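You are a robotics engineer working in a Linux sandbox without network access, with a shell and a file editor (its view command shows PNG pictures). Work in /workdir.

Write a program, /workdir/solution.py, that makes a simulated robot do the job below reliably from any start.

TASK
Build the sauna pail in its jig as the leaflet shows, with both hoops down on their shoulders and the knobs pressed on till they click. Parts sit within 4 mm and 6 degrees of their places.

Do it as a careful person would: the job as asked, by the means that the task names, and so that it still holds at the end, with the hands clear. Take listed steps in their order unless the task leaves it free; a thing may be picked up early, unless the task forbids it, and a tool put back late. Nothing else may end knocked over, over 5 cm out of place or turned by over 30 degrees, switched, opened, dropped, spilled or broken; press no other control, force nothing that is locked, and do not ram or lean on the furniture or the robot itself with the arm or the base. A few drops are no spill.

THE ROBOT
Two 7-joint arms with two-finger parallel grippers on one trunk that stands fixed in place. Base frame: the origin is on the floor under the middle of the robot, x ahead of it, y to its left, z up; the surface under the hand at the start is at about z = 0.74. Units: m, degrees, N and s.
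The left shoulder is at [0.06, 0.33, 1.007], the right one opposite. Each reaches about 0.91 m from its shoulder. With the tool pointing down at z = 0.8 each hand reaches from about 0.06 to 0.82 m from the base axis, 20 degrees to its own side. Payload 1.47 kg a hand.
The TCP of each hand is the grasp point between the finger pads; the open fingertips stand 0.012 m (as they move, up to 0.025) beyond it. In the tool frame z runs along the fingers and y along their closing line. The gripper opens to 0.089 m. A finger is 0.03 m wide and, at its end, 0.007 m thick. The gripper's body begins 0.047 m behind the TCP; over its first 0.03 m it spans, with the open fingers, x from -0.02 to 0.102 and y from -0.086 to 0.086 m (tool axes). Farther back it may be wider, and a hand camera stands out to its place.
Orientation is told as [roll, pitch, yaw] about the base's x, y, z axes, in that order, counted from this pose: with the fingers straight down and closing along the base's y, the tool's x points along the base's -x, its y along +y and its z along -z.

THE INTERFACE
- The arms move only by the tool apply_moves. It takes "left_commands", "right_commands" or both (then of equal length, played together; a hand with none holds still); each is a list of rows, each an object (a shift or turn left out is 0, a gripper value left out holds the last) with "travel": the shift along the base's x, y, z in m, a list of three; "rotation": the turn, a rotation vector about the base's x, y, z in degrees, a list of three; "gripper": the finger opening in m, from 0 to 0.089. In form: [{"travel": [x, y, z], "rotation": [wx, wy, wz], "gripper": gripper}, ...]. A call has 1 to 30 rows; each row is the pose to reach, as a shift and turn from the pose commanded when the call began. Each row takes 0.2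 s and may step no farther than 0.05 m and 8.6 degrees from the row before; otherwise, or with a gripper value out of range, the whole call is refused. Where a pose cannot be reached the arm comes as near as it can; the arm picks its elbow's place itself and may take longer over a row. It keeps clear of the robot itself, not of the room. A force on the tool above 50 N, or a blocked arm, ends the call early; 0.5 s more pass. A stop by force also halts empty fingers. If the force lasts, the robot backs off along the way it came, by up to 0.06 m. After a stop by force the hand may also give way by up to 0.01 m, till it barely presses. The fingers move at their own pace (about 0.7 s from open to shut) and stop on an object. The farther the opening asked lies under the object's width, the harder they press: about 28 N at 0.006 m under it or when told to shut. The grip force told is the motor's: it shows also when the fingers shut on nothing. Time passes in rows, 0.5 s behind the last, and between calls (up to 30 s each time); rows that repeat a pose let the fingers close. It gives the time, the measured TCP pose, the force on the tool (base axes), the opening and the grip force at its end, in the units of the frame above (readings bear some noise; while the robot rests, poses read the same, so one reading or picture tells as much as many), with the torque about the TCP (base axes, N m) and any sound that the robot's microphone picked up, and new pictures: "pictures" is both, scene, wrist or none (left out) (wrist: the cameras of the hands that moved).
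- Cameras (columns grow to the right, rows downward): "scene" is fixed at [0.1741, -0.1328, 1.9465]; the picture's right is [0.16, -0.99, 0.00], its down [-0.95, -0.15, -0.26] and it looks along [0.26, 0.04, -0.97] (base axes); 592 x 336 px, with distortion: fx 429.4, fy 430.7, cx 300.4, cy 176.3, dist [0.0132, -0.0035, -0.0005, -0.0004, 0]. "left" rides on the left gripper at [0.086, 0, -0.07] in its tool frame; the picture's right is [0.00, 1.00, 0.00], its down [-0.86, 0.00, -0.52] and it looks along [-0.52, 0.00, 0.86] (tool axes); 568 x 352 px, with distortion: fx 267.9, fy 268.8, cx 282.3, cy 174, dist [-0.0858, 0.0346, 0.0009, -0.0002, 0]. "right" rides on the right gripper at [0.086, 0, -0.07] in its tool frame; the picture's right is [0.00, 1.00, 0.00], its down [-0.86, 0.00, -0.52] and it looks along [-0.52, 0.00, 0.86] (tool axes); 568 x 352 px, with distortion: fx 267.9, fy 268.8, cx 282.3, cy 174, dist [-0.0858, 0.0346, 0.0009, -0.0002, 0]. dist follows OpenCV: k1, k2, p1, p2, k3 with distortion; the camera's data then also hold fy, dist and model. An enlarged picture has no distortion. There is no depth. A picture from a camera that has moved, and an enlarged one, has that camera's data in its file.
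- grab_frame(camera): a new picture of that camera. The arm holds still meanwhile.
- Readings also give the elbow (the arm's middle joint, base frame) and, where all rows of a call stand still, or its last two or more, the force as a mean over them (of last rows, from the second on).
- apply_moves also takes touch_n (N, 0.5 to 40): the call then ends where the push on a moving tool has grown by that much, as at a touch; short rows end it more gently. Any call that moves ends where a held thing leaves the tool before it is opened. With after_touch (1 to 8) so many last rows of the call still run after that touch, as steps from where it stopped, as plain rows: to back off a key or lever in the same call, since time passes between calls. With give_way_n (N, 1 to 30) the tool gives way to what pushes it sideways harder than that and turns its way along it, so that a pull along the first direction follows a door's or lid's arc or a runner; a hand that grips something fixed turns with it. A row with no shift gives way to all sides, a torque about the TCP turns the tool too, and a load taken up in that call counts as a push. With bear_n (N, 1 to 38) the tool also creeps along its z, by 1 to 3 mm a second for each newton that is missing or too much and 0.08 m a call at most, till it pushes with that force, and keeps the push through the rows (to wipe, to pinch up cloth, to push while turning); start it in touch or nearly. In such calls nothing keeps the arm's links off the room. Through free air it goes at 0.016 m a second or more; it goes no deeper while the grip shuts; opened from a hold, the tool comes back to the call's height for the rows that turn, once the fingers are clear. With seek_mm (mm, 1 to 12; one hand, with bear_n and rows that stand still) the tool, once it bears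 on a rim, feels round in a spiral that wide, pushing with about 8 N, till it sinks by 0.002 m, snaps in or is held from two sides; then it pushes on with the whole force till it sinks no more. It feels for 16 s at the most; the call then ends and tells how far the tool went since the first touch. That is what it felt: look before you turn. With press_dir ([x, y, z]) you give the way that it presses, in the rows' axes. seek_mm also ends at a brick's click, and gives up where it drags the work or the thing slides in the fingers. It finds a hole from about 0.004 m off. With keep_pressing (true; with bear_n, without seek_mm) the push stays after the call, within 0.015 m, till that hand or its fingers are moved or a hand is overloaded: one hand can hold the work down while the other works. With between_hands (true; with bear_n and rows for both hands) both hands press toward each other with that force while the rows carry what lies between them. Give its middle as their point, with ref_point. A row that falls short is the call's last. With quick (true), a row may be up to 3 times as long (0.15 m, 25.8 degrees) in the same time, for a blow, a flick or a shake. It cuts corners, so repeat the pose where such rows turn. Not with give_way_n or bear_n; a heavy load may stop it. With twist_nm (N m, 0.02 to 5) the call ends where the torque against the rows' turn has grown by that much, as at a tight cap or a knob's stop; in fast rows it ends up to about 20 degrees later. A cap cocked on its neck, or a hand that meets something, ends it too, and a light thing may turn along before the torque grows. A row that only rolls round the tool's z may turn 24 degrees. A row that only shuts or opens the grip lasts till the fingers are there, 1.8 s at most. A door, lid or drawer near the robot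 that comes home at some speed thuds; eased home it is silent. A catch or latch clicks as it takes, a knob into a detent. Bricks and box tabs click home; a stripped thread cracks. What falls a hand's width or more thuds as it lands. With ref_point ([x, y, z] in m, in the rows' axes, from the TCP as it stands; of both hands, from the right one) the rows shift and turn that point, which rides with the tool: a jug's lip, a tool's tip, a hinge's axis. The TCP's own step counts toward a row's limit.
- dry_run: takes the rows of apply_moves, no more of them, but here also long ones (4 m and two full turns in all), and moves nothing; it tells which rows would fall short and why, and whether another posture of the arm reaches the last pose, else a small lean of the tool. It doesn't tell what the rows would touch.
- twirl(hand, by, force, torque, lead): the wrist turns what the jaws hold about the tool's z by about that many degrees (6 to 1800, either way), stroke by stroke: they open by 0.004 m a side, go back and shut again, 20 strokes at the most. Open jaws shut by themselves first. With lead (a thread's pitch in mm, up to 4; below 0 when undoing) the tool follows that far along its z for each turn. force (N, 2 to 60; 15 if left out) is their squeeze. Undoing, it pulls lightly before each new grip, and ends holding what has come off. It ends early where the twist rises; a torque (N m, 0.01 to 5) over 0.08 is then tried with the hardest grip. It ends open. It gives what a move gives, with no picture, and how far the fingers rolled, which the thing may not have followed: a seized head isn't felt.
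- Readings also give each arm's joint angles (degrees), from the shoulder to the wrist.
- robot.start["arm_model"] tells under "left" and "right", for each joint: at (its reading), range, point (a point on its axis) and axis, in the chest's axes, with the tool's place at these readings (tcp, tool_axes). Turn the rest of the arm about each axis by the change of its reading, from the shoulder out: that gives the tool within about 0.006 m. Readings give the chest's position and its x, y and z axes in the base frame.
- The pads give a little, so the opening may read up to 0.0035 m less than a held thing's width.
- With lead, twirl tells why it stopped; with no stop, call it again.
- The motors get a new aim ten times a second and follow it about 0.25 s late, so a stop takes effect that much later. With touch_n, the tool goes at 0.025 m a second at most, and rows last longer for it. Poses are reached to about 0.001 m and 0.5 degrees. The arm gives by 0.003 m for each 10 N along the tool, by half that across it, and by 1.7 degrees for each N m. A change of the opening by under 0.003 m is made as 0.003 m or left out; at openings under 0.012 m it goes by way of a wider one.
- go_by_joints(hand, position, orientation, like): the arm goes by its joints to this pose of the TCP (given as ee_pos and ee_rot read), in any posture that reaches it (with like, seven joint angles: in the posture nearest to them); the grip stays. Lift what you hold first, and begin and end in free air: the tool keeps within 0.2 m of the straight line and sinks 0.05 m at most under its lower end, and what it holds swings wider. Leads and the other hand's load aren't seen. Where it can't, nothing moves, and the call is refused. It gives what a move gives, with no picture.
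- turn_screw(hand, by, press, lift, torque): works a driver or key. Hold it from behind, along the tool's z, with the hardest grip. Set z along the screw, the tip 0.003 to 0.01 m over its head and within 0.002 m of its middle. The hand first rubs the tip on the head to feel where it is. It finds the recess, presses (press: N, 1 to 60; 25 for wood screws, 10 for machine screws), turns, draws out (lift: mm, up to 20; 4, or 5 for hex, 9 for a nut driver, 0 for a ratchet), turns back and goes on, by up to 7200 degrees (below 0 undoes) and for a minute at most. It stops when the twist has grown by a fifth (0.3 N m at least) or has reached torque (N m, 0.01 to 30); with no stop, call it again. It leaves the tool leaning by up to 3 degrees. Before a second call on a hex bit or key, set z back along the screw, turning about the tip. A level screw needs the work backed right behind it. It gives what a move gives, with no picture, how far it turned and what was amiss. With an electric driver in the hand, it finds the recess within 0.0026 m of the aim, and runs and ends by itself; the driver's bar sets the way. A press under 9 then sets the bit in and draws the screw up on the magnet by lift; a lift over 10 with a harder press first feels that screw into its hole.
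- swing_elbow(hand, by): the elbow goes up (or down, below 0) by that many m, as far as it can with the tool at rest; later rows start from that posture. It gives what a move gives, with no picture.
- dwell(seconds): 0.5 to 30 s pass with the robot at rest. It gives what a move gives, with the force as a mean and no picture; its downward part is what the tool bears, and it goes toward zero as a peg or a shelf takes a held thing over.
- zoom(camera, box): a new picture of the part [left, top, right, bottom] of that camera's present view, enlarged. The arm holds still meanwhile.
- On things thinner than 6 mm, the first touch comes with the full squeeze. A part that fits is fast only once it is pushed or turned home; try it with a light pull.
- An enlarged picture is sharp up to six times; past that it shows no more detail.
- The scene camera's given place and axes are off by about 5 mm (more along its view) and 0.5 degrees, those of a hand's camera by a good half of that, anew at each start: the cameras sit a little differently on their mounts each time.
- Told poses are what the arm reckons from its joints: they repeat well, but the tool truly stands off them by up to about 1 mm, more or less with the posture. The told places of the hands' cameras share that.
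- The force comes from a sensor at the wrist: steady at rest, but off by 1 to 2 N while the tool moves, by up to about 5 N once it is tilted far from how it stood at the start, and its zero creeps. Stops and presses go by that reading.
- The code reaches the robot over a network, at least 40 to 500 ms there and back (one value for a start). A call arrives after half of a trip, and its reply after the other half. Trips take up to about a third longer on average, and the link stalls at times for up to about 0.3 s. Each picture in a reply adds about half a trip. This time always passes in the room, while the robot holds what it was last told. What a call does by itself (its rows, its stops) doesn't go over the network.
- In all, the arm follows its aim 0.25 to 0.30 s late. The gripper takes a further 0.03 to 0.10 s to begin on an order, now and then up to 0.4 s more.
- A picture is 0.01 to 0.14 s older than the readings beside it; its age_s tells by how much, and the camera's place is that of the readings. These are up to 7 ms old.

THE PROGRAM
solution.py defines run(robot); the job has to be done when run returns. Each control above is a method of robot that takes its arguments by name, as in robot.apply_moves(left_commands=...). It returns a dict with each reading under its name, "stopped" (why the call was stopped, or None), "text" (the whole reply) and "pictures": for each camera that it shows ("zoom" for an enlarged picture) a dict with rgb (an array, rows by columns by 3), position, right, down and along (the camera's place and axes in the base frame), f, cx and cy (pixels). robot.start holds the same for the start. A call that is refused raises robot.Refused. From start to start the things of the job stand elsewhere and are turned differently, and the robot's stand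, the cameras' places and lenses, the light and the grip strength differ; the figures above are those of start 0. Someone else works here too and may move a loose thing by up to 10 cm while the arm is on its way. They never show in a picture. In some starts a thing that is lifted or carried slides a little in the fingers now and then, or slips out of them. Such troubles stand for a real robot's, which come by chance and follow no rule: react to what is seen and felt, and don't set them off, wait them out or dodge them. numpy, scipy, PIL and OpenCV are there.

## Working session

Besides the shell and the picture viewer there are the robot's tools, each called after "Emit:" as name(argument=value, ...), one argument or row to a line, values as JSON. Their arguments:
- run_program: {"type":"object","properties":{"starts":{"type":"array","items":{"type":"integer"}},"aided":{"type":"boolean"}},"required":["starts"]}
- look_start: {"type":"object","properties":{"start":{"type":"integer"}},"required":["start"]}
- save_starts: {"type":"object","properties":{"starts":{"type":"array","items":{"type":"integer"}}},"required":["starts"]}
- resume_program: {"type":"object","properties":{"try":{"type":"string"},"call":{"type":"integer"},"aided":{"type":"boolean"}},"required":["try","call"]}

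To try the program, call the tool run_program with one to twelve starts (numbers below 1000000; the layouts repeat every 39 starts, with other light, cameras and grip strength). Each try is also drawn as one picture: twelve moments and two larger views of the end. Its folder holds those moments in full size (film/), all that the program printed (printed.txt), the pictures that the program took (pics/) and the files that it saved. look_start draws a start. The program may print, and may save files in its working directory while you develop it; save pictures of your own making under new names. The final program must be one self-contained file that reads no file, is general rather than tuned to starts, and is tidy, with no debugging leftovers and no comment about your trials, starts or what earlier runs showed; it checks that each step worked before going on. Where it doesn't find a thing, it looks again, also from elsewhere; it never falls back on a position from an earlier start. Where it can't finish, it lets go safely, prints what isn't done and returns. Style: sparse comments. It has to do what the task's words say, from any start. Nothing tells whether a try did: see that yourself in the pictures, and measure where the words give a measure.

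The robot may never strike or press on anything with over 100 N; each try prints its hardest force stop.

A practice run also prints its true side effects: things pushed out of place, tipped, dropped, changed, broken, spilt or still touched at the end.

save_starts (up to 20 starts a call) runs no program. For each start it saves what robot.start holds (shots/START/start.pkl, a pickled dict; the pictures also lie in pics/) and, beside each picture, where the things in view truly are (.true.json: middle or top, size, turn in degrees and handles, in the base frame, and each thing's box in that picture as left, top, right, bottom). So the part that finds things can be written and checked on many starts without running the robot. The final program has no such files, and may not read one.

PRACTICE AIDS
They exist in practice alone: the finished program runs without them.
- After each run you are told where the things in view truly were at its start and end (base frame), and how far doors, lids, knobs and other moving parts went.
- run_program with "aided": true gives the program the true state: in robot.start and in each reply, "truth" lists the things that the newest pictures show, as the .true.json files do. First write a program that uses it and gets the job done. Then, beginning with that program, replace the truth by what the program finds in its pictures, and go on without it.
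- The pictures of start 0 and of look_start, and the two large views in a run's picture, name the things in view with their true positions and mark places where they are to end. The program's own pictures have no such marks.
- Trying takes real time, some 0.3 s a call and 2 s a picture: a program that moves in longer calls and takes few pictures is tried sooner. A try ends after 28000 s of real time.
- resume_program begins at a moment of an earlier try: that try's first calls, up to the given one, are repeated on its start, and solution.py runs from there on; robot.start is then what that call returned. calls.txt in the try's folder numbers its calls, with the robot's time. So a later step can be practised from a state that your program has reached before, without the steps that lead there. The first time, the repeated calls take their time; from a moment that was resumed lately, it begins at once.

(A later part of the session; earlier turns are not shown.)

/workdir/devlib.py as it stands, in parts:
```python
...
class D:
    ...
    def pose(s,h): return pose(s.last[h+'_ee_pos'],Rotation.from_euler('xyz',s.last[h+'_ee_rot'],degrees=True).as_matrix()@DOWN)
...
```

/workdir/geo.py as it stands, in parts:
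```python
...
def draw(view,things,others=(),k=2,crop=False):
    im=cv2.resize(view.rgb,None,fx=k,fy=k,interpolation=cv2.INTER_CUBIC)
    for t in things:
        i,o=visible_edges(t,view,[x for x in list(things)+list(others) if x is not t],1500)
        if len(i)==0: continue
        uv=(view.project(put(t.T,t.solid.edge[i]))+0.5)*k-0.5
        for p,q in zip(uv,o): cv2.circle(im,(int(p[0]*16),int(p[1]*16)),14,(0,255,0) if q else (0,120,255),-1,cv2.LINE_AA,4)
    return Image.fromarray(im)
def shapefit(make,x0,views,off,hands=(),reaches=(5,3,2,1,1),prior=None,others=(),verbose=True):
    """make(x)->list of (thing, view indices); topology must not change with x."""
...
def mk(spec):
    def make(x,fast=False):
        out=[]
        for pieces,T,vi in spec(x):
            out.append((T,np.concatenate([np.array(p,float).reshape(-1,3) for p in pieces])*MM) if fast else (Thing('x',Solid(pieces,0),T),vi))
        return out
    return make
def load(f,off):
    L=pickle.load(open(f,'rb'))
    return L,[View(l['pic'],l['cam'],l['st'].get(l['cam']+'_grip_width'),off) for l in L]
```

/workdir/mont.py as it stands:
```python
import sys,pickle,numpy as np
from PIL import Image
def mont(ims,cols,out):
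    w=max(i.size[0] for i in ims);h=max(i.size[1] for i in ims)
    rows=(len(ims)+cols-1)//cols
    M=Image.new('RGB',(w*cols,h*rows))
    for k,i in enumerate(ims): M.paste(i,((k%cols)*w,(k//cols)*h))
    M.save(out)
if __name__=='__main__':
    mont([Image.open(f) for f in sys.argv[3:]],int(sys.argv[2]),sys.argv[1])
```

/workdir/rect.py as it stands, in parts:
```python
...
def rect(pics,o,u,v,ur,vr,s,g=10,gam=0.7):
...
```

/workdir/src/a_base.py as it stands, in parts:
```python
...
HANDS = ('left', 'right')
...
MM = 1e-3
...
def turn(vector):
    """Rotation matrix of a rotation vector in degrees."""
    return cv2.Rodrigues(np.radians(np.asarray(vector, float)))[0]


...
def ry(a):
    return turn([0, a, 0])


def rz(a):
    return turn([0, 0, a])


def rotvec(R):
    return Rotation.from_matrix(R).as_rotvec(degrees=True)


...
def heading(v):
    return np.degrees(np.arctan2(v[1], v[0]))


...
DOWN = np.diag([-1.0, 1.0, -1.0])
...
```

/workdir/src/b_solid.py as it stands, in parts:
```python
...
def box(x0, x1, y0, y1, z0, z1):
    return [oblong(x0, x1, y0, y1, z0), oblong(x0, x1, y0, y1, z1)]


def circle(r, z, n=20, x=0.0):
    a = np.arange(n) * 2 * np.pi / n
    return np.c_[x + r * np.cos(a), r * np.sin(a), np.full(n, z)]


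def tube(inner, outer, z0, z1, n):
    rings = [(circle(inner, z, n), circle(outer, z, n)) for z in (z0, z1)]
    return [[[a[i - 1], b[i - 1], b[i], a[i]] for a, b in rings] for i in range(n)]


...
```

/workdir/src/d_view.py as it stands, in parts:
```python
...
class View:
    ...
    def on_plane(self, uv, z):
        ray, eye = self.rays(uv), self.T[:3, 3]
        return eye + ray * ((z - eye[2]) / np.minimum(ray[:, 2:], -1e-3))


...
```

View /workdir/v/a.png

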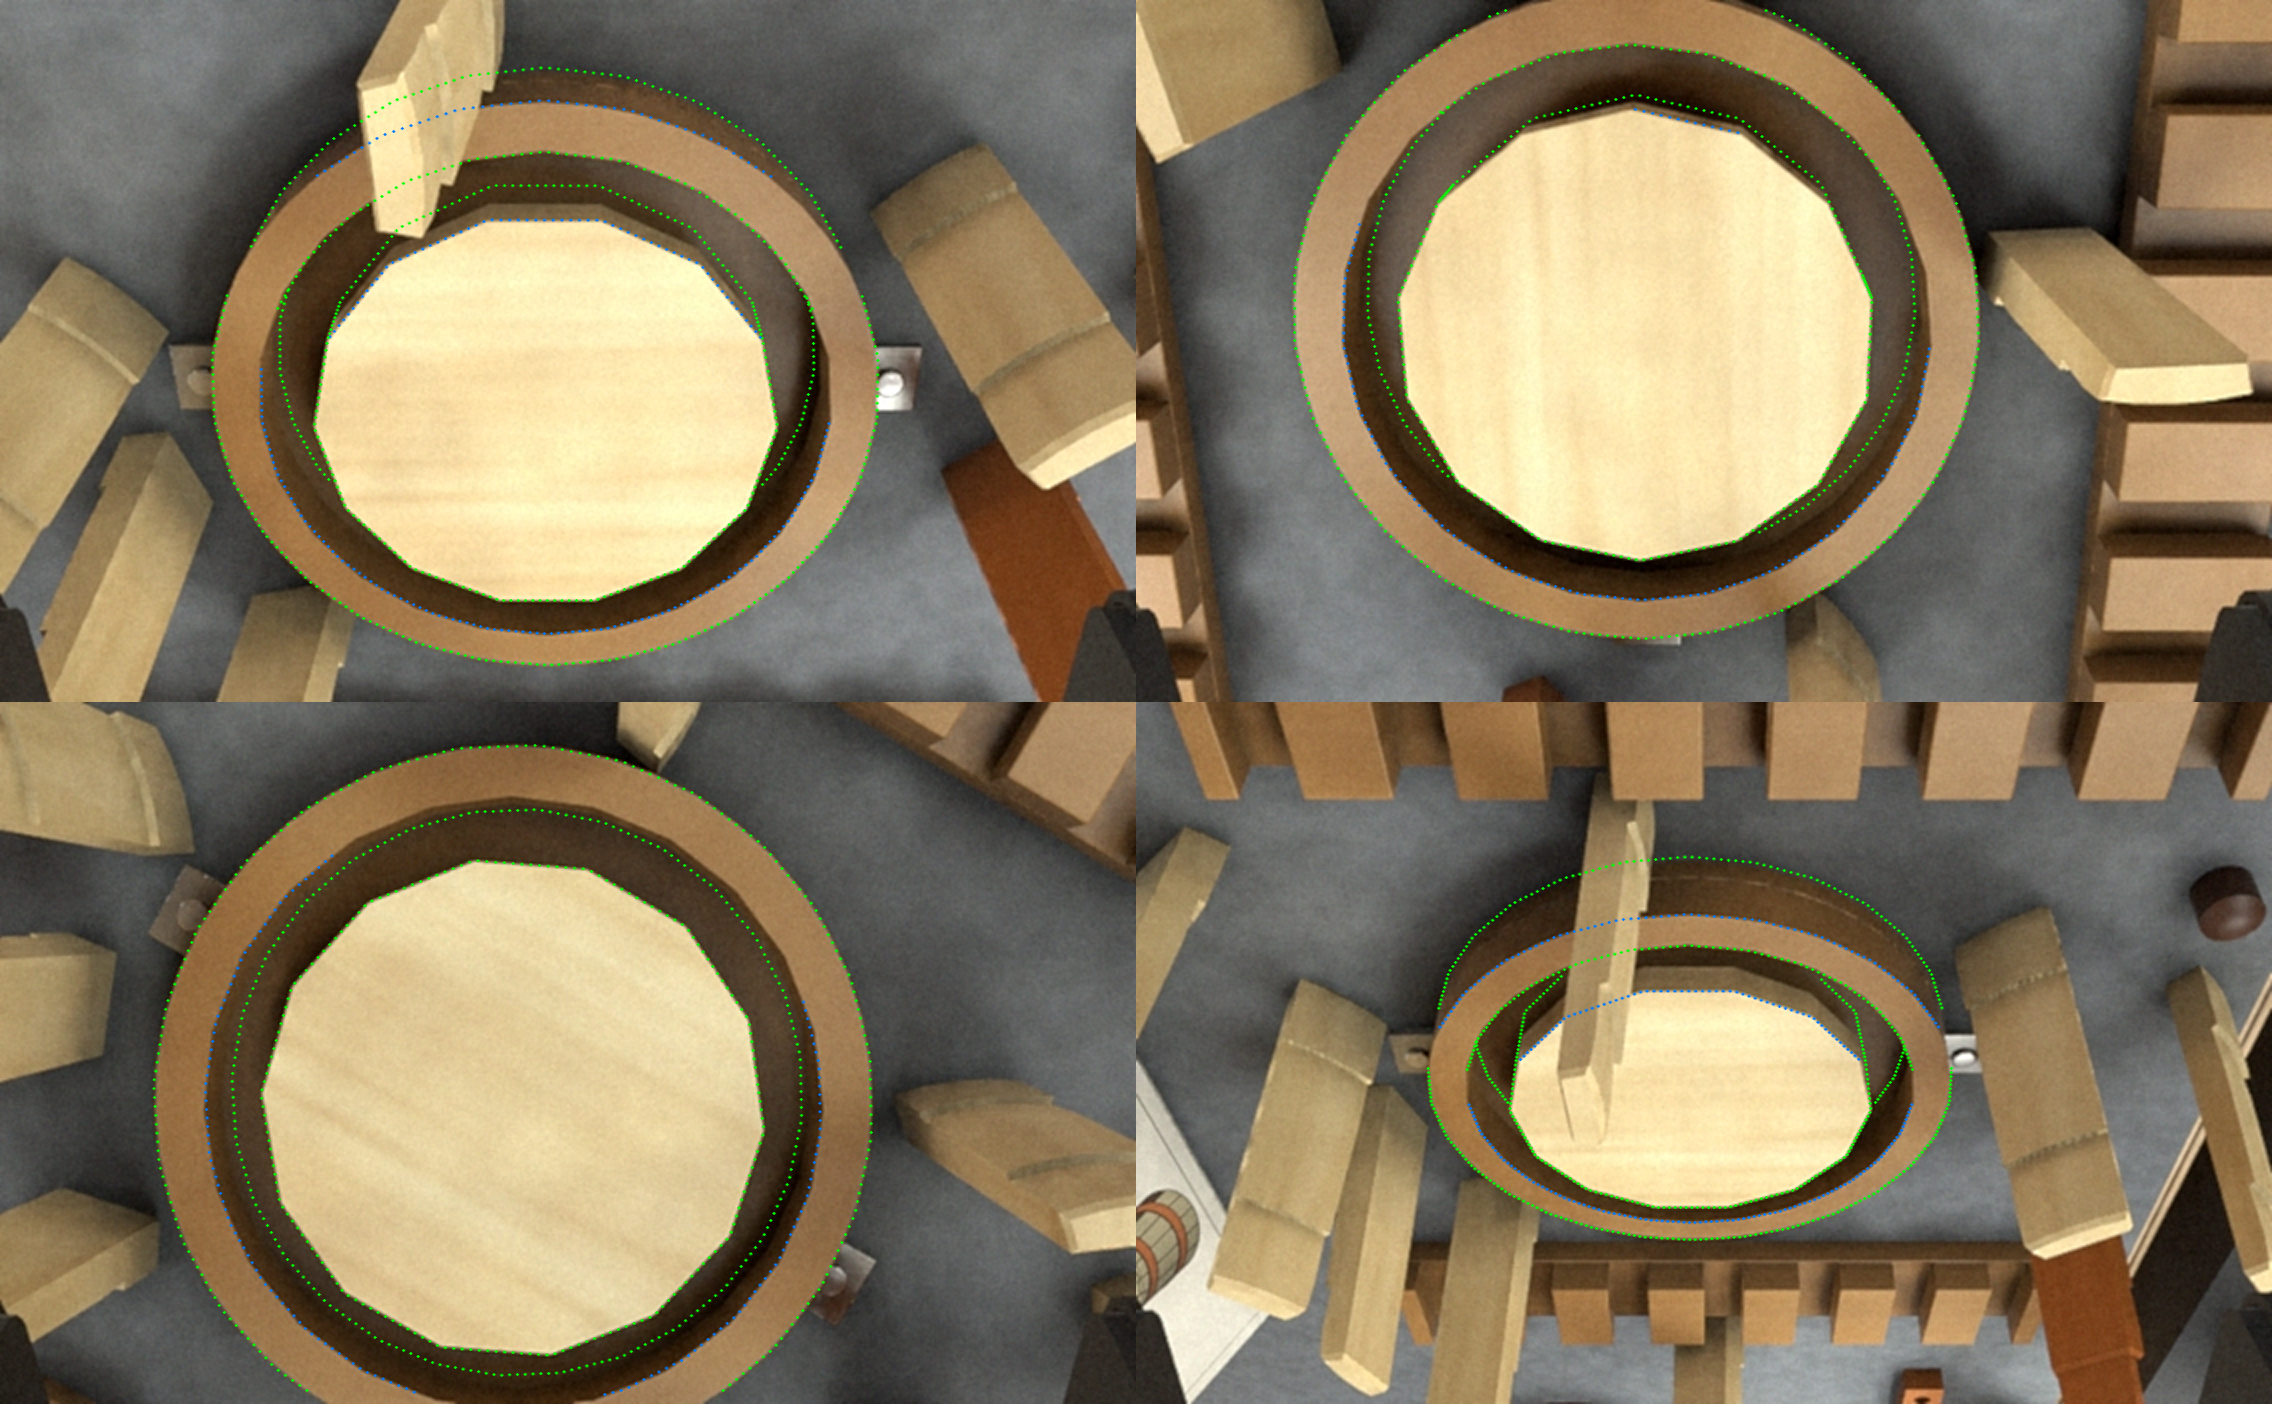

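```bash
cd /workdir; cat >> geo.py <<'E'
def sring(z,inner,outer,g,A):
    h=np.pi/14
    yi=inner*np.tan(h)-g/np.cos(h)
    a=np.linspace(-1,1,5)*(h-g/outer)
    return np.array([(inner-A,yi,z),(inner-A,-yi,z)]+[(outer*np.cos(t)-A,outer*np.sin(t),z) for t in a])
def stave_p(p,A=68.8):
    k,g,z1,z2,H,hs,R0,R1,R2,R3,R4,R5=p
    r=lambda z,R:sring(z,A-k*z/125,R,g,A)
    return [[r(0,R0),r(z1,R1)],[r(z1,R2),r(z1+hs,R2)],[r(z1+hs,R2),r(z2,R3)],[r(z2,R4),r(z2+hs,R4)],[r(z2+hs,R4),r(H,R5)]]
def tool(l,h): return pose(l['st'][h+'_ee_pos'],Rotation.from_euler('xyz',l['st'][h+'_ee_rot'],degrees=True).as_matrix()@DOWN)
E
python - <<'E'
exec(open('geo.py').read())
off={h:np.eye(4) for h in HANDS}
L,V=load('runs/006_start3/log.pkl',off)
groups=[(5,6),(8,9),(11,12),(14,15)]
p0=[4.4,0.4,29,96,125,18,84.5,83.5,81.5,78.5,76,74.5]
def spec(x):
    out=[]
    for n,g in enumerate(groups):
        e=x[12+6*n:18+6*n]
        T=tool(L[g[0]],'right')@pose(np.array([0,-5,123])*MM,np.array([[0,1,0],[1,0,0],[0,0,-1.]]).T@ry(2))
        T=pose(T[:3,3]+e[:3]*MM,turn(e[3:]*.3)@T[:3,:3])
        out.append((stave_p(x[:12]),T,g))
    return out
m=mk(spec)
x0=np.r_[p0,np.tile([-2,0,0,0,0,0],4)]
pr=np.r_[[.1]*4,50,[.1]*7,[.1]*24]
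pr0=pr.copy();pr0[:12]=30
x=shapefit(m,x0,V,off,[],reaches=(5,3,2),prior=pr0,verbose=False)
x=shapefit(m,x,V,off,[],reaches=(2,1.5,1,.7),prior=pr)
th=m(x)
mont([draw(V[i],[t]).crop((350,0,800,702)) for t,g in th for i in g],4,'v/a.png')
E
```

```text
2 0.068 [3.17, -0.15, 29.13, 95.05, 125.0, 17.14, 86.15, 85.24, 82.57, 80.01, 77.41, 75.15, -1.45, 1.06, 0.19, 0.02, 1.38, 1.0, -2.43, -1.92, 0.51, 1.08, 0.94, 0.77, -3.62, -2.12, -0.09, -2.8, 0.54, 2.19, -3.45, -1.81, 0.72, -0.94, -0.19, -1.07]
1.5 0.058 [3.35, -0.18, 29.08, 95.02, 125.0, 16.28, 86.1, 85.12, 82.48, 79.82, 77.19, 75.04, -1.65, 0.79, 0.23, 0.8, 1.33, -1.18, -2.48, -1.9, 0.55, 0.91, 0.76, 0.65, -3.62, -2.02, -0.07, -2.64, 0.39, 1.83, -3.45, -1.78, 0.76, -0.82, -0.26, -1.83]
1 0.047 [3.5, -0.15, 28.91, 94.94, 125.0, 17.69, 86.28, 85.09, 82.49, 79.81, 77.26, 74.93, -1.57, -0.57, 0.49, -0.24, 1.13, -0.12, -2.46, -2.01, 0.64, 1.0, 0.71, 0.43, -3.62, -1.8, -0.01, -1.84, 0.35, 1.46, -3.43, -1.61, 0.82, -0.13, -0.3, -1.57]
0.7 0.041 [3.74, -0.15, 28.73, 94.84, 125.0, 18.15, 86.35, 85.0, 82.45, 79.73, 77.09, 74.85, -1.62, -1.18, 0.79, 1.17, 1.01, -0.26, -2.47, -1.96, 0.72, 1.04, 0.59, 0.27, -3.62, -1.52, 0.05, -1.09, 0.16, 0.97, -3.41, -1.37, 0.89, 0.37, -0.29, -1.26]
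```

View /workdir/v/a.png

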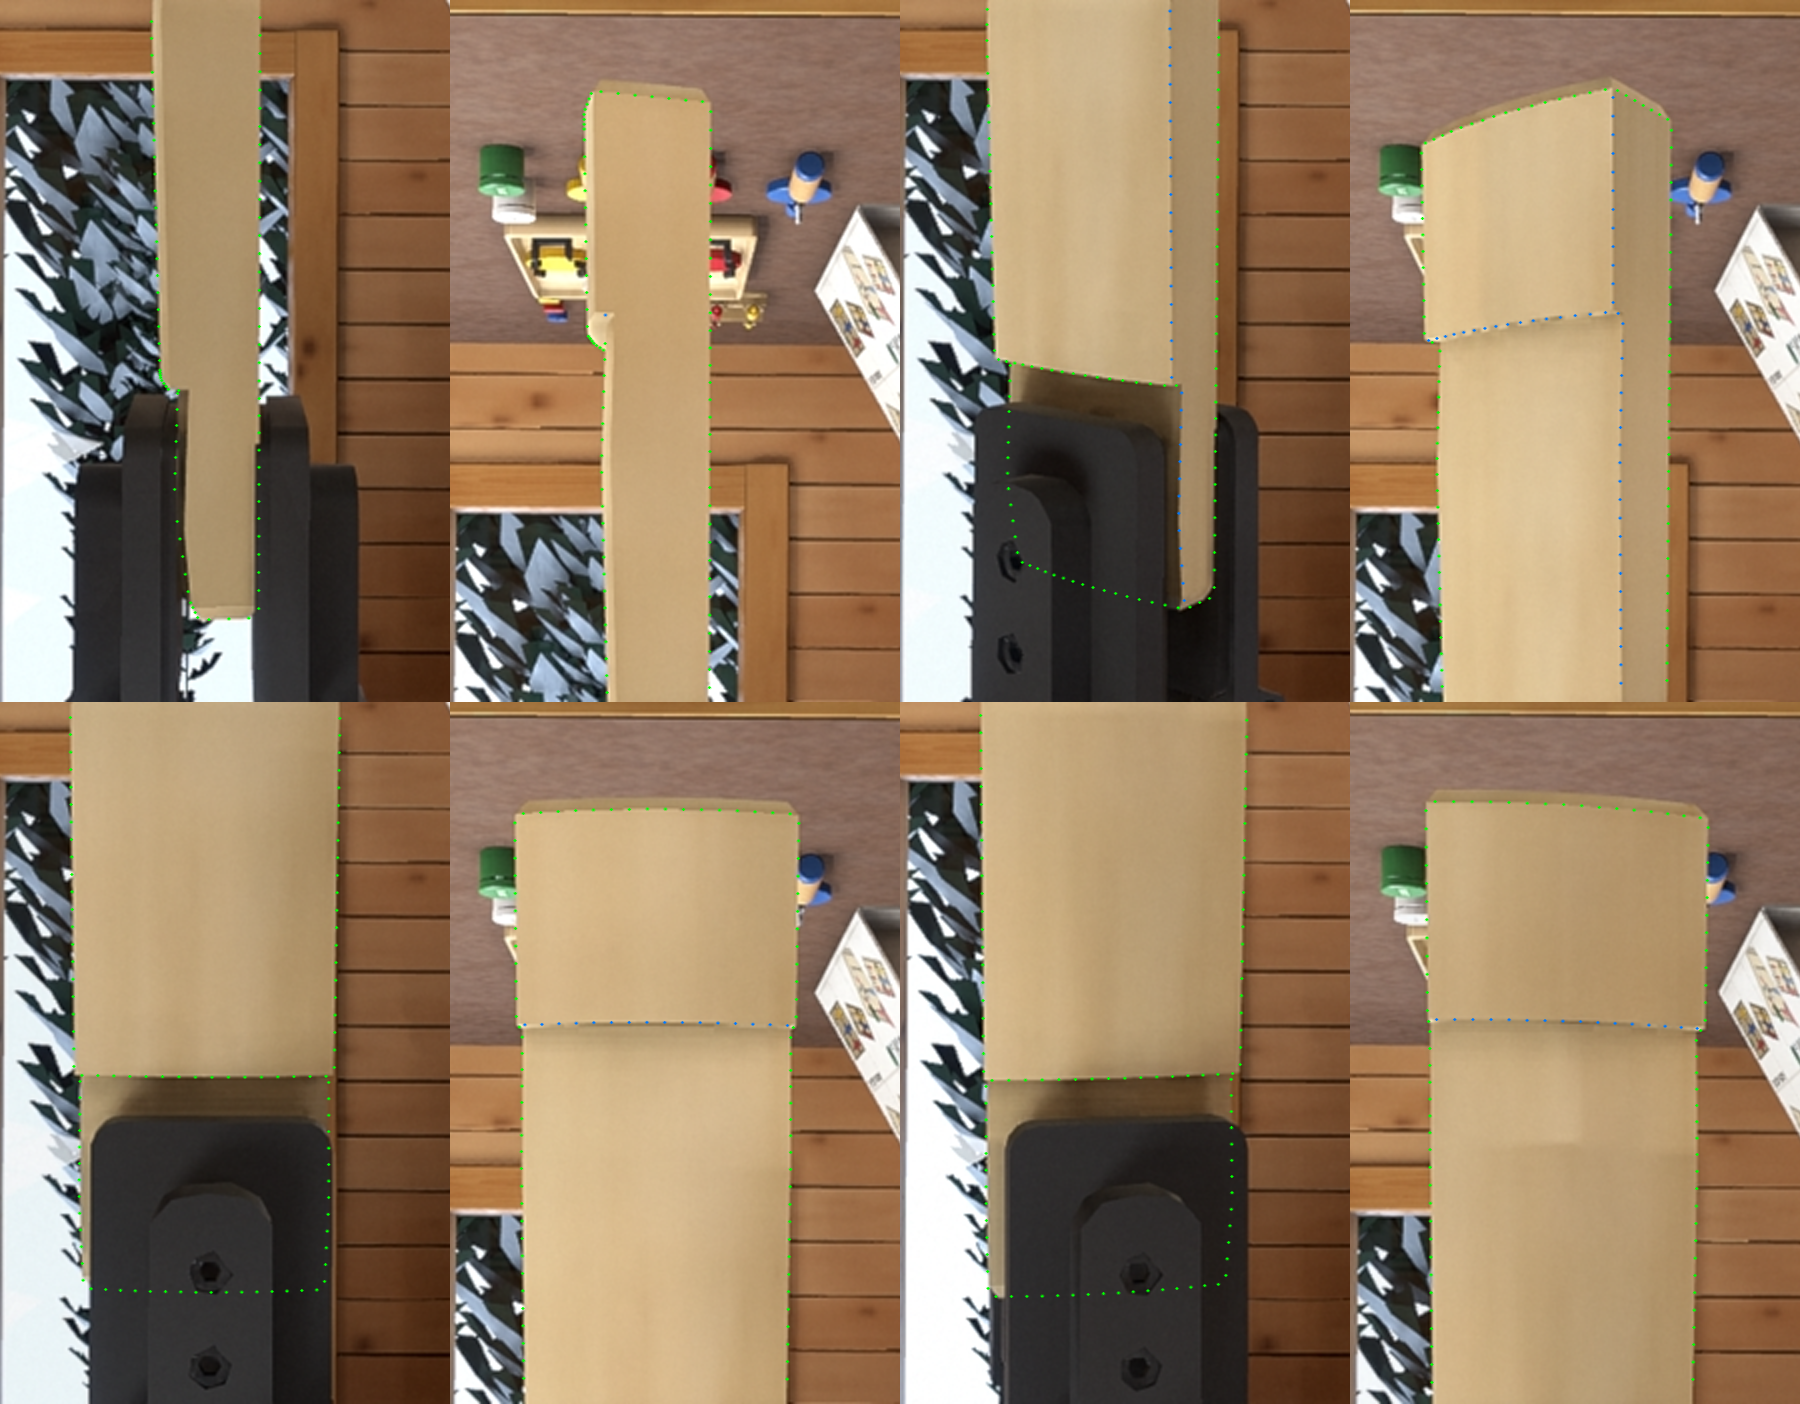

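```bash
cd /workdir; cat >> geo.py <<'E'
def stave_c(p,A=68.8):
    k,g,z1,z2,H,hs,R0,R1,R2,R3,R4,R5,c=p
    r=lambda z,R,c=0:sring(z,A-k*z/125+c,R-c,g+c,A)
    return [[r(0,R0,c),r(c,R0)],[r(c,R0),r(z1,R1)],[r(z1,R2),r(z1+hs,R2)],[r(z1+hs,R2),r(z2,R3)],[r(z2,R4),r(z2+hs,R4)],[r(z2+hs,R4),r(H-c,R5)],[r(H-c,R5),r(H,R5,c)]]
E
python - <<'E'
exec(open('geo.py').read())
off={h:np.eye(4) for h in HANDS}
L,V=load('runs/006_start3/log.pkl',off)
groups=[(5,6),(8,9),(11,12),(14,15)]
p0=[3.8,0.1,30,95.2,124.7,18,86.1,84.8,82.3,79.6,77,74.8,1.4]
def spec(x):
    out=[]
    for n,g in enumerate(groups):
        e=x[13+6*n:19+6*n]
        T=tool(L[g[0]],'right')@pose(np.array([0,-5,123])*MM,np.array([[0,1,0],[1,0,0],[0,0,-1.]]).T@ry(2))
        T=pose(T[:3,3]+e[:3]*MM,turn(e[3:]*.3)@T[:3,:3])
        out.append((stave_c(x[:13]),T,g))
    return out
m=mk(spec)
x0=np.r_[p0,[-1.62, 1, 0, 1.17, 1.01, -0.26, -2.47, 1, 0, 1.04, 0.59, 0.27, -3.62, 1, -.6, -1.09, 0.16, 0.97, -3.41, 1, 0, 0.37, -0.29, -1.26]]
pr=np.r_[[.1]*4,50,[.1]*8,[.05]*24]
pr0=pr.copy();pr0[:13]=30
x=shapefit(m,x0,V,off,[],reaches=(1.5,1,1),prior=pr0,verbose=False)
x=shapefit(m,x,V,off,[],reaches=(1,1,.7,.7,.7,.5),prior=pr)
th=m(x)
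mont([draw(V[i],[t]).crop((350,0,800,702)) for t,g in th for i in g],4,'v/a.png')
p=x[:13]
# joint fit on the table
off=pickle.load(open('off3.pkl','rb'))
L,V=load('runs/007_start3/log.pkl',off)
st=[(0.451,-0.102,-177),(0.313,-0.042,-53),(0.556,0.059,20),(0.568,-0.003,-134),(0.519,0.116,102),(0.603,-0.08,132)]
vi=[1,3,5,7,9,11,13]
def spec(x):
    T=pose([x[13]*MM,x[14]*MM,0.74],rz(x[15]))
    out=[([[circle(x[16],x[21],14),circle(x[16],x[17],14)]],T,vi),(tube(x[19],x[18],0,x[20],28),T,vi)]
    for n,s in enumerate(st):
        e=x[22+3*n:25+3*n]
        out.append((stave_c(x[:13]),pose([s[0]+e[0]*MM,s[1]+e[1]*MM,0.74],rz(s[2]+e[2]))@pose([-6.6*MM,0,0]),vi))
    return out
m=mk(spec)
x0=np.r_[p,430.26,19.41,0.07,69.94,32.3,100.86,86.49,28.35,20,np.zeros(18)]
pr=np.r_[[3]*13,[.02]*27];pr[4]=.02
x=shapefit(m,x0,V,off,['right'],reaches=(2,1.5,1,1),prior=pr)
pr[:13]=0.3
x=shapefit(m,x,V,off,['right'],reaches=(1,.7,.7),prior=pr)
print(off['right'][:3,3]/MM,rotvec(off['right'][:3,:3]))
th=[t for t,_ in m(x)]
mont([draw(V[i],th) for i in (1,13)],2,'v/b.png')
pickle.dump(off,open('off3b.pkl','wb'))
E
```

```text
1 0.046 [2.86, 0.36, 29.97, 94.48, 124.7, 18.28, 86.12, 85.04, 82.54, 80.11, 77.64, 75.91, 1.95, -1.36, 3.76, 0.17, -1.9, 1.89, 2.82, -2.36, 1.36, 0.56, -0.23, 1.18, -1.15, -3.46, 4.77, -0.57, 2.6, 0.13, 2.21, -3.41, 5.18, 0.25, 4.58, -0.45, -1.88]
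1 0.048 [3.05, 0.37, 29.89, 94.38, 124.7, 18.12, 86.16, 85.05, 82.51, 80.07, 77.54, 75.64, 1.66, -1.36, 3.24, 0.17, -2.27, 1.69, 3.01, -2.37, 1.18, 0.67, -0.26, 1.08, -1.33, -3.54, 4.74, -0.45, 2.26, 0.21, 1.2, -3.4, 5.08, 0.37, 3.86, -0.44, -1.74]
0.7 0.044 [3.08, 0.39, 29.87, 94.35, 124.7, 18.22, 86.11, 85.04, 82.5, 80.06, 77.56, 75.62, 1.66, -1.39, 3.06, 0.14, -2.6, 1.74, 2.9, -2.39, 1.22, 0.71, 0.12, 1.11, -1.63, -3.6, 5.04, -0.46, 2.84, 0.16, 0.04, -3.37, 5.23, 0.38, 4.04, -0.46, -1.4]
0.7 0.044 [2.98, 0.41, 29.85, 94.31, 124.7, 18.33, 86.12, 85.1, 82.55, 80.14, 77.63, 75.59, 1.62, -1.36, 3.04, 0.15, -2.76, 1.85, 3.22, -2.37, 1.24, 0.74, 0.17, 1.19, -1.64, -3.59, 5.09, -0.44, 2.98, 0.15, 0.11, -3.37, 5.31, 0.4, 4.28, -0.49, -1.26]
0.7 0.044 [3.0, 0.4, 29.84, 94.31, 124.7, 18.5, 86.12, 85.08, 82.54, 80.12, 77.62, 75.59, 1.6, -1.38, 2.8, 0.11, -3.12, 1.85, 2.91, -2.37, 1.21, 0.74, 0.16, 1.16, -1.72, -3.6, 5.1, -0.44, 3.09, 0.15, 0.03, -3.36, 5.31, 0.4, 4.31, -0.49, -1.26]
0.5 0.039 [2.99, 0.42, 29.82, 94.27, 124.7, 18.3, 86.11, 85.1, 82.55, 80.18, 77.67, 75.64, 1.62, -1.38, 2.42, 0.05, -4.76, 2.0, 3.33, -2.38, 1.31, 0.77, 0.54, 1.27, -1.71, -3.6, 5.31, -0.44, 3.57, 0.12, -0.13, -3.36, 5.46, 0.41, 4.57, -0.51, -1.15]
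2 0.13 [3.52, 0.08, 30.19, 95.73, 126.03, 18.27, 86.01, 85.0, 82.58, 79.69, 77.38, 75.75, 1.56, 430.27, 19.44, 0.14, 69.99, 32.32, 100.92, 86.58, 28.37, 20.78, 1.25, -1.02, -0.06, -0.12, -0.7, -0.12, 0.35, -0.64, 0.33, 1.15, -0.17, 0.32, 0.84, -0.54, 0.28, 1.39, -0.66, 0.22, 0.15, -0.18, -0.21, -0.28, -0.16, -0.72]
1.5 0.118 [3.55, 0.05, 30.27, 96.13, 126.15, 18.3, 86.0, 85.0, 82.48, 79.68, 77.27, 75.78, 1.53, 430.27, 19.45, 0.13, 70.02, 32.36, 100.95, 86.58, 28.42, 20.79, 1.26, -1.11, 0.0, -0.14, -0.75, -0.11, 0.43, -0.66, 0.33, 1.21, -0.21, 0.24, 0.9, -0.47, 0.53, 1.53, -0.93, -0.38, 0.25, -0.22, -0.36, -0.35, -0.3, -0.66]
1 0.112 [3.53, 0.04, 30.3, 96.2, 126.17, 18.31, 86.03, 84.99, 82.48, 79.7, 77.26, 75.85, 1.52, 430.27, 19.46, 0.13, 70.06, 32.37, 101.0, 86.61, 28.45, 20.81, 1.28, -1.17, 0.04, -0.2, -0.77, -0.12, 0.49, -0.63, 0.32, 1.28, -0.22, 0.22, 0.95, -0.42, 0.55, 1.63, -1.01, -0.52, 0.29, -0.22, -0.57, -0.36, -0.35, -0.66]
1 0.11 [3.52, 0.04, 30.31, 96.2, 126.17, 18.3, 86.03, 85.0, 82.48, 79.71, 77.26, 75.88, 1.52, 430.27, 19.46, 0.13, 70.07, 32.38, 101.01, 86.61, 28.46, 20.81, 1.28, -1.18, 0.04, -0.21, -0.77, -0.12, 0.51, -0.62, 0.32, 1.29, -0.22, 0.22, 0.96, -0.41, 0.55, 1.65, -1.03, -0.52, 0.31, -0.23, -0.62, -0.37, -0.37, -0.64]
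1 0.11 [3.55, 0.03, 30.33, 96.19, 126.16, 18.58, 85.99, 84.98, 82.44, 79.68, 77.22, 75.88, 1.51, 430.27, 19.46, 0.12, 70.06, 32.39, 101.0, 86.6, 28.47, 20.83, 1.26, -1.17, 0.03, -0.18, -0.78, -0.13, 0.5, -0.62, 0.32, 1.26, -0.23, 0.2, 0.94, -0.4, 0.57, 1.62, -1.01, -0.54, -0.01, -0.01, 0.05, -0.02, 0.01, -0.01]
0.7 0.11 [3.53, 0.03, 30.33, 96.19, 126.17, 18.69, 86.02, 84.98, 82.45, 79.7, 77.24, 75.88, 1.48, 430.27, 19.47, 0.12, 70.09, 32.41, 101.04, 86.63, 28.49, 20.84, 1.27, -1.21, 0.06, -0.23, -0.78, -0.13, 0.55, -0.61, 0.31, 1.32, -0.25, 0.17, 0.99, -0.36, 0.58, 1.71, -1.11, -0.74, 0.04, -0.02, -0.12, -0.05, -0.05, 0.03]
0.7 0.108 [3.52, 0.03, 30.36, 96.2, 126.2, 18.67, 86.03, 84.98, 82.45, 79.71, 77.24, 75.88, 1.47, 430.27, 19.47, 0.11, 70.1, 32.43, 101.05, 86.64, 28.51, 20.86, 1.27, -1.23, 0.06, -0.24, -0.78, -0.12, 0.56, -0.6, 0.31, 1.33, -0.24, 0.18, 1.0, -0.36, 0.58, 1.82, -1.35, -1.5, 0.03, -0.05, -0.16, -0.1, -0.04, 0.03]
[-0.43830617  0.4118458  -0.91420428] [-0.18384979  0.15940561 -0.10051466]
```

View /workdir/v/b.png

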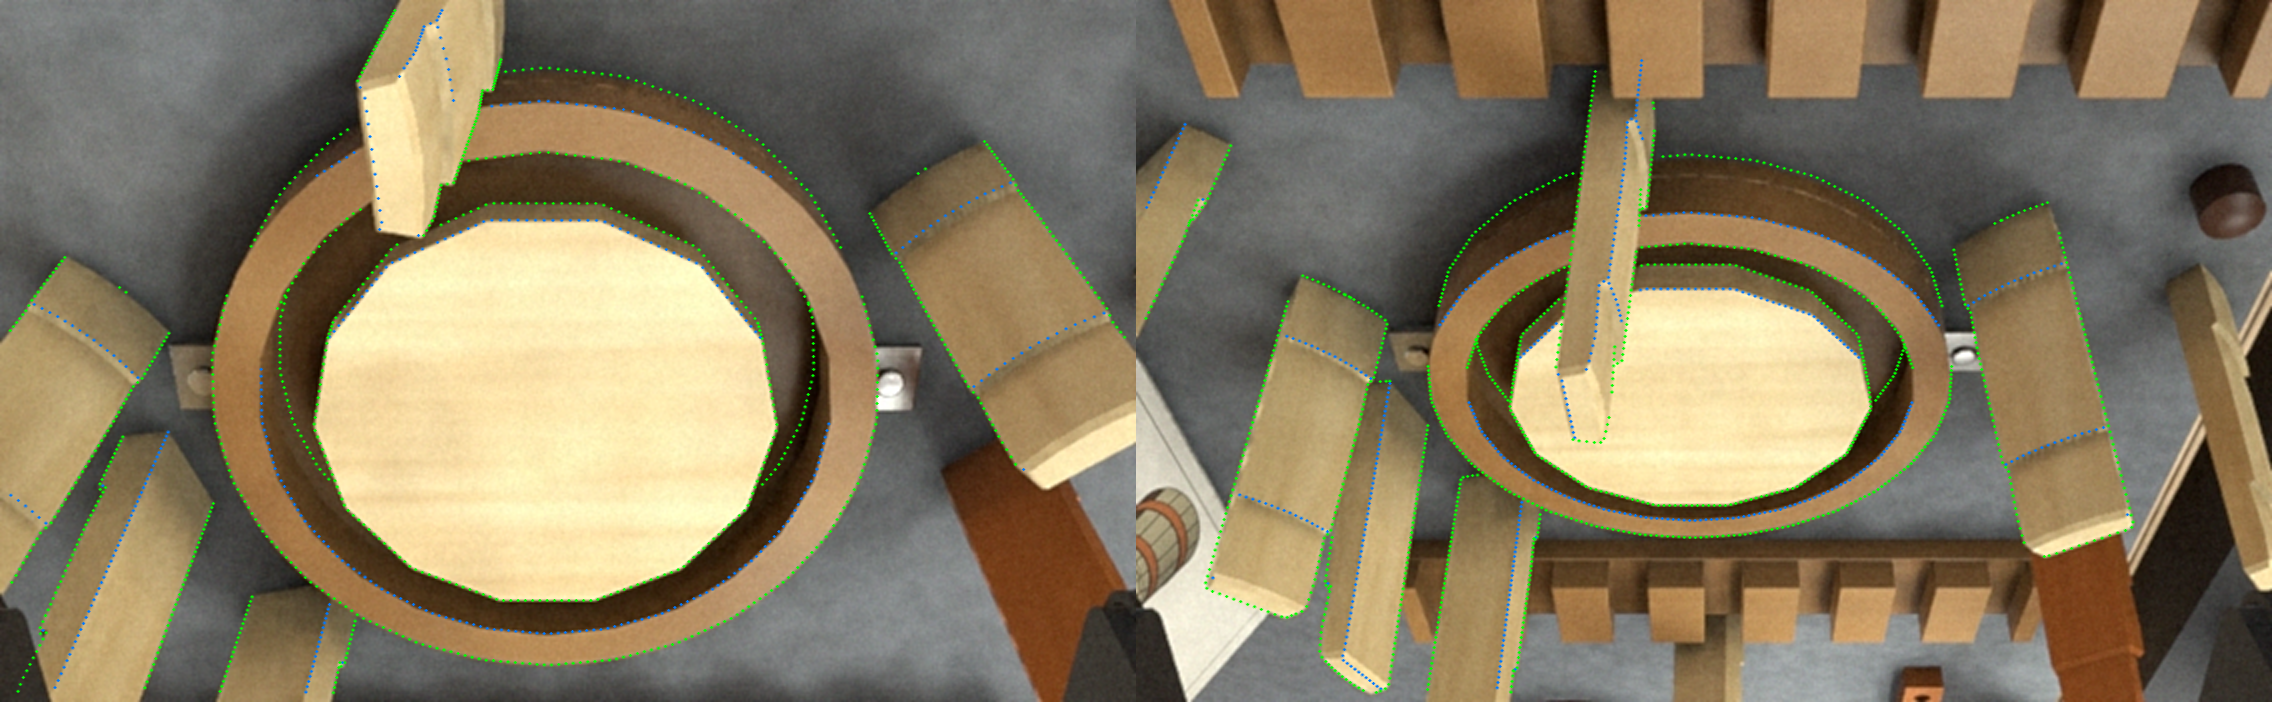

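```bash
cd /workdir; python - <<'E'
exec(open('geo.py').read())
off=pickle.load(open('off3b.pkl','rb'))
L,V=load('runs/007_start3/log.pkl',off)
ims=[]
def spec(x): return [(tube(x[2],x[3],0,x[4],48),pose([x[0]*MM,x[1]*MM,0.74]),[15,17,19])]
m=mk(spec);x=shapefit(m,[418,-346,77.7,80.5,17],V,off,[],reaches=(2,1,1,.7));ims.append(draw(V[15],[t for t,_ in m(x)]))
def spec(x): return [([[circle(x[2],0),circle(x[2],x[3])],[circle(x[2],x[3]),circle(x[4],x[5])]],pose([x[0]*MM,x[1]*MM,0.74]),[21,23,25])]
m=mk(spec);x=shapefit(m,[240,-399,11,15,6,18],V,off,[],reaches=(3,2,1,1,.7));ims.append(draw(V[21],[t for t,_ in m(x)]))
# left camera: wide hoop + bar
v=V[71];h=v.on_plane(np.array([[72,204],[320,202.]]),0.752);print(h,np.linalg.norm(h[0]-h[1]))
c=h.mean(0)/MM;a=heading(h[1]-h[0])
def spec(x): return [(tube(x[2],x[3],0,x[4],48),pose([x[0]*MM,x[1]*MM,0.74]),[61,63,65]),
  ([box(-x[8],x[8],-x[9],x[9],0,x[10])],pose([x[5]*MM,x[6]*MM,0.74],rz(x[7])),[67,69,71,73]),
  ([[circle(x[12],x[10]+.01,16,s*x[11]),circle(x[12],x[10]+.02,16,s*x[11])] for s in (-1,1)],pose([x[5]*MM,x[6]*MM,0.74],rz(x[7])),[67,69,71,73])]
m=mk(spec);x=shapefit(m,[507,438,83,86,17,c[0],c[1],a,82,11,12,69,4.6],V,off,['left'],reaches=(5,3,2,1,1,.7));ims.append(draw(V[73],[t for t,_ in m(x)]))
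print(off['left'][:3,3]/MM,rotvec(off['left'][:3,:3]))
pickle.dump(off,open('off3b.pkl','wb'))
exec(open('rect.py').read())
ims.append(rect([L[8]['pic']],np.array([0.43027,0.01947,0.77]),np.array([1,0,0]),np.array([0,-1,0]),(-200,260),(-230,230),1.5,20))
mont(ims,2,'v/a.png')
E
```

```text
2 0.135 [418.21, -346.57, 78.29, 80.48, 17.41]
1 0.128 [418.21, -346.58, 78.26, 80.5, 17.43]
1 0.124 [418.21, -346.58, 78.27, 80.5, 17.43]
0.7 0.12 [418.21, -346.58, 78.25, 80.5, 17.45]
3 0.141 [239.41, -398.63, 10.99, 15.57, 6.0, 18.0]
2 0.125 [239.36, -398.65, 11.02, 15.5, 6.0, 18.0]
1 0.108 [239.33, -398.71, 11.0, 15.47, 6.0, 18.0]
1 0.11 [239.34, -398.71, 11.01, 15.47, 6.0, 18.0]
0.7 0.111 [239.34, -398.71, 11.01, 15.47, 6.0, 18.0]
[[0.29512903 0.46202565 0.752     ]
 [0.29654984 0.32109533 0.752     ]] 0.1409374843472931
5 0.313 [507.52, 437.62, 83.2, 83.95, 16.18, 297.18, 389.08, -88.86, 81.99, 10.8, 14.47, 68.96, 4.14, -0.63, -1.77, 5.23, -0.85, 3.11, -4.64]
3 0.215 [507.73, 437.48, 82.35, 82.75, 15.81, 297.23, 388.28, -88.73, 81.15, 10.72, 14.4, 68.14, 4.44, -1.24, -1.14, 9.77, 0.01, 4.39, -5.91]
2 0.189 [507.89, 437.54, 82.54, 82.77, 15.72, 297.33, 388.3, -88.83, 81.23, 10.76, 14.4, 68.18, 4.46, -0.92, -1.16, 9.4, 0.02, 4.03, -5.1]
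1 0.116 [508.11, 437.57, 83.6, 83.72, 15.6, 297.38, 388.86, -89.0, 82.22, 10.92, 14.23, 68.97, 4.52, -0.05, -1.41, 5.3, -0.06, 2.78, -3.83]
1 0.108 [508.27, 437.6, 83.88, 83.93, 15.73, 297.46, 389.02, -89.11, 82.47, 10.95, 14.18, 69.17, 4.53, 0.4, -1.56, 4.31, -0.18, 2.13, -2.96]
0.7 0.11 [508.36, 437.66, 83.97, 83.98, 15.81, 297.53, 389.09, -89.19, 82.59, 10.96, 14.11, 69.26, 4.54, 0.9, -1.62, 3.95, -0.19, 1.39, -2.33]
[ 0.89983282 -1.62019998  3.94735876] [-0.01878414  0.13861164 -0.23317209]
```

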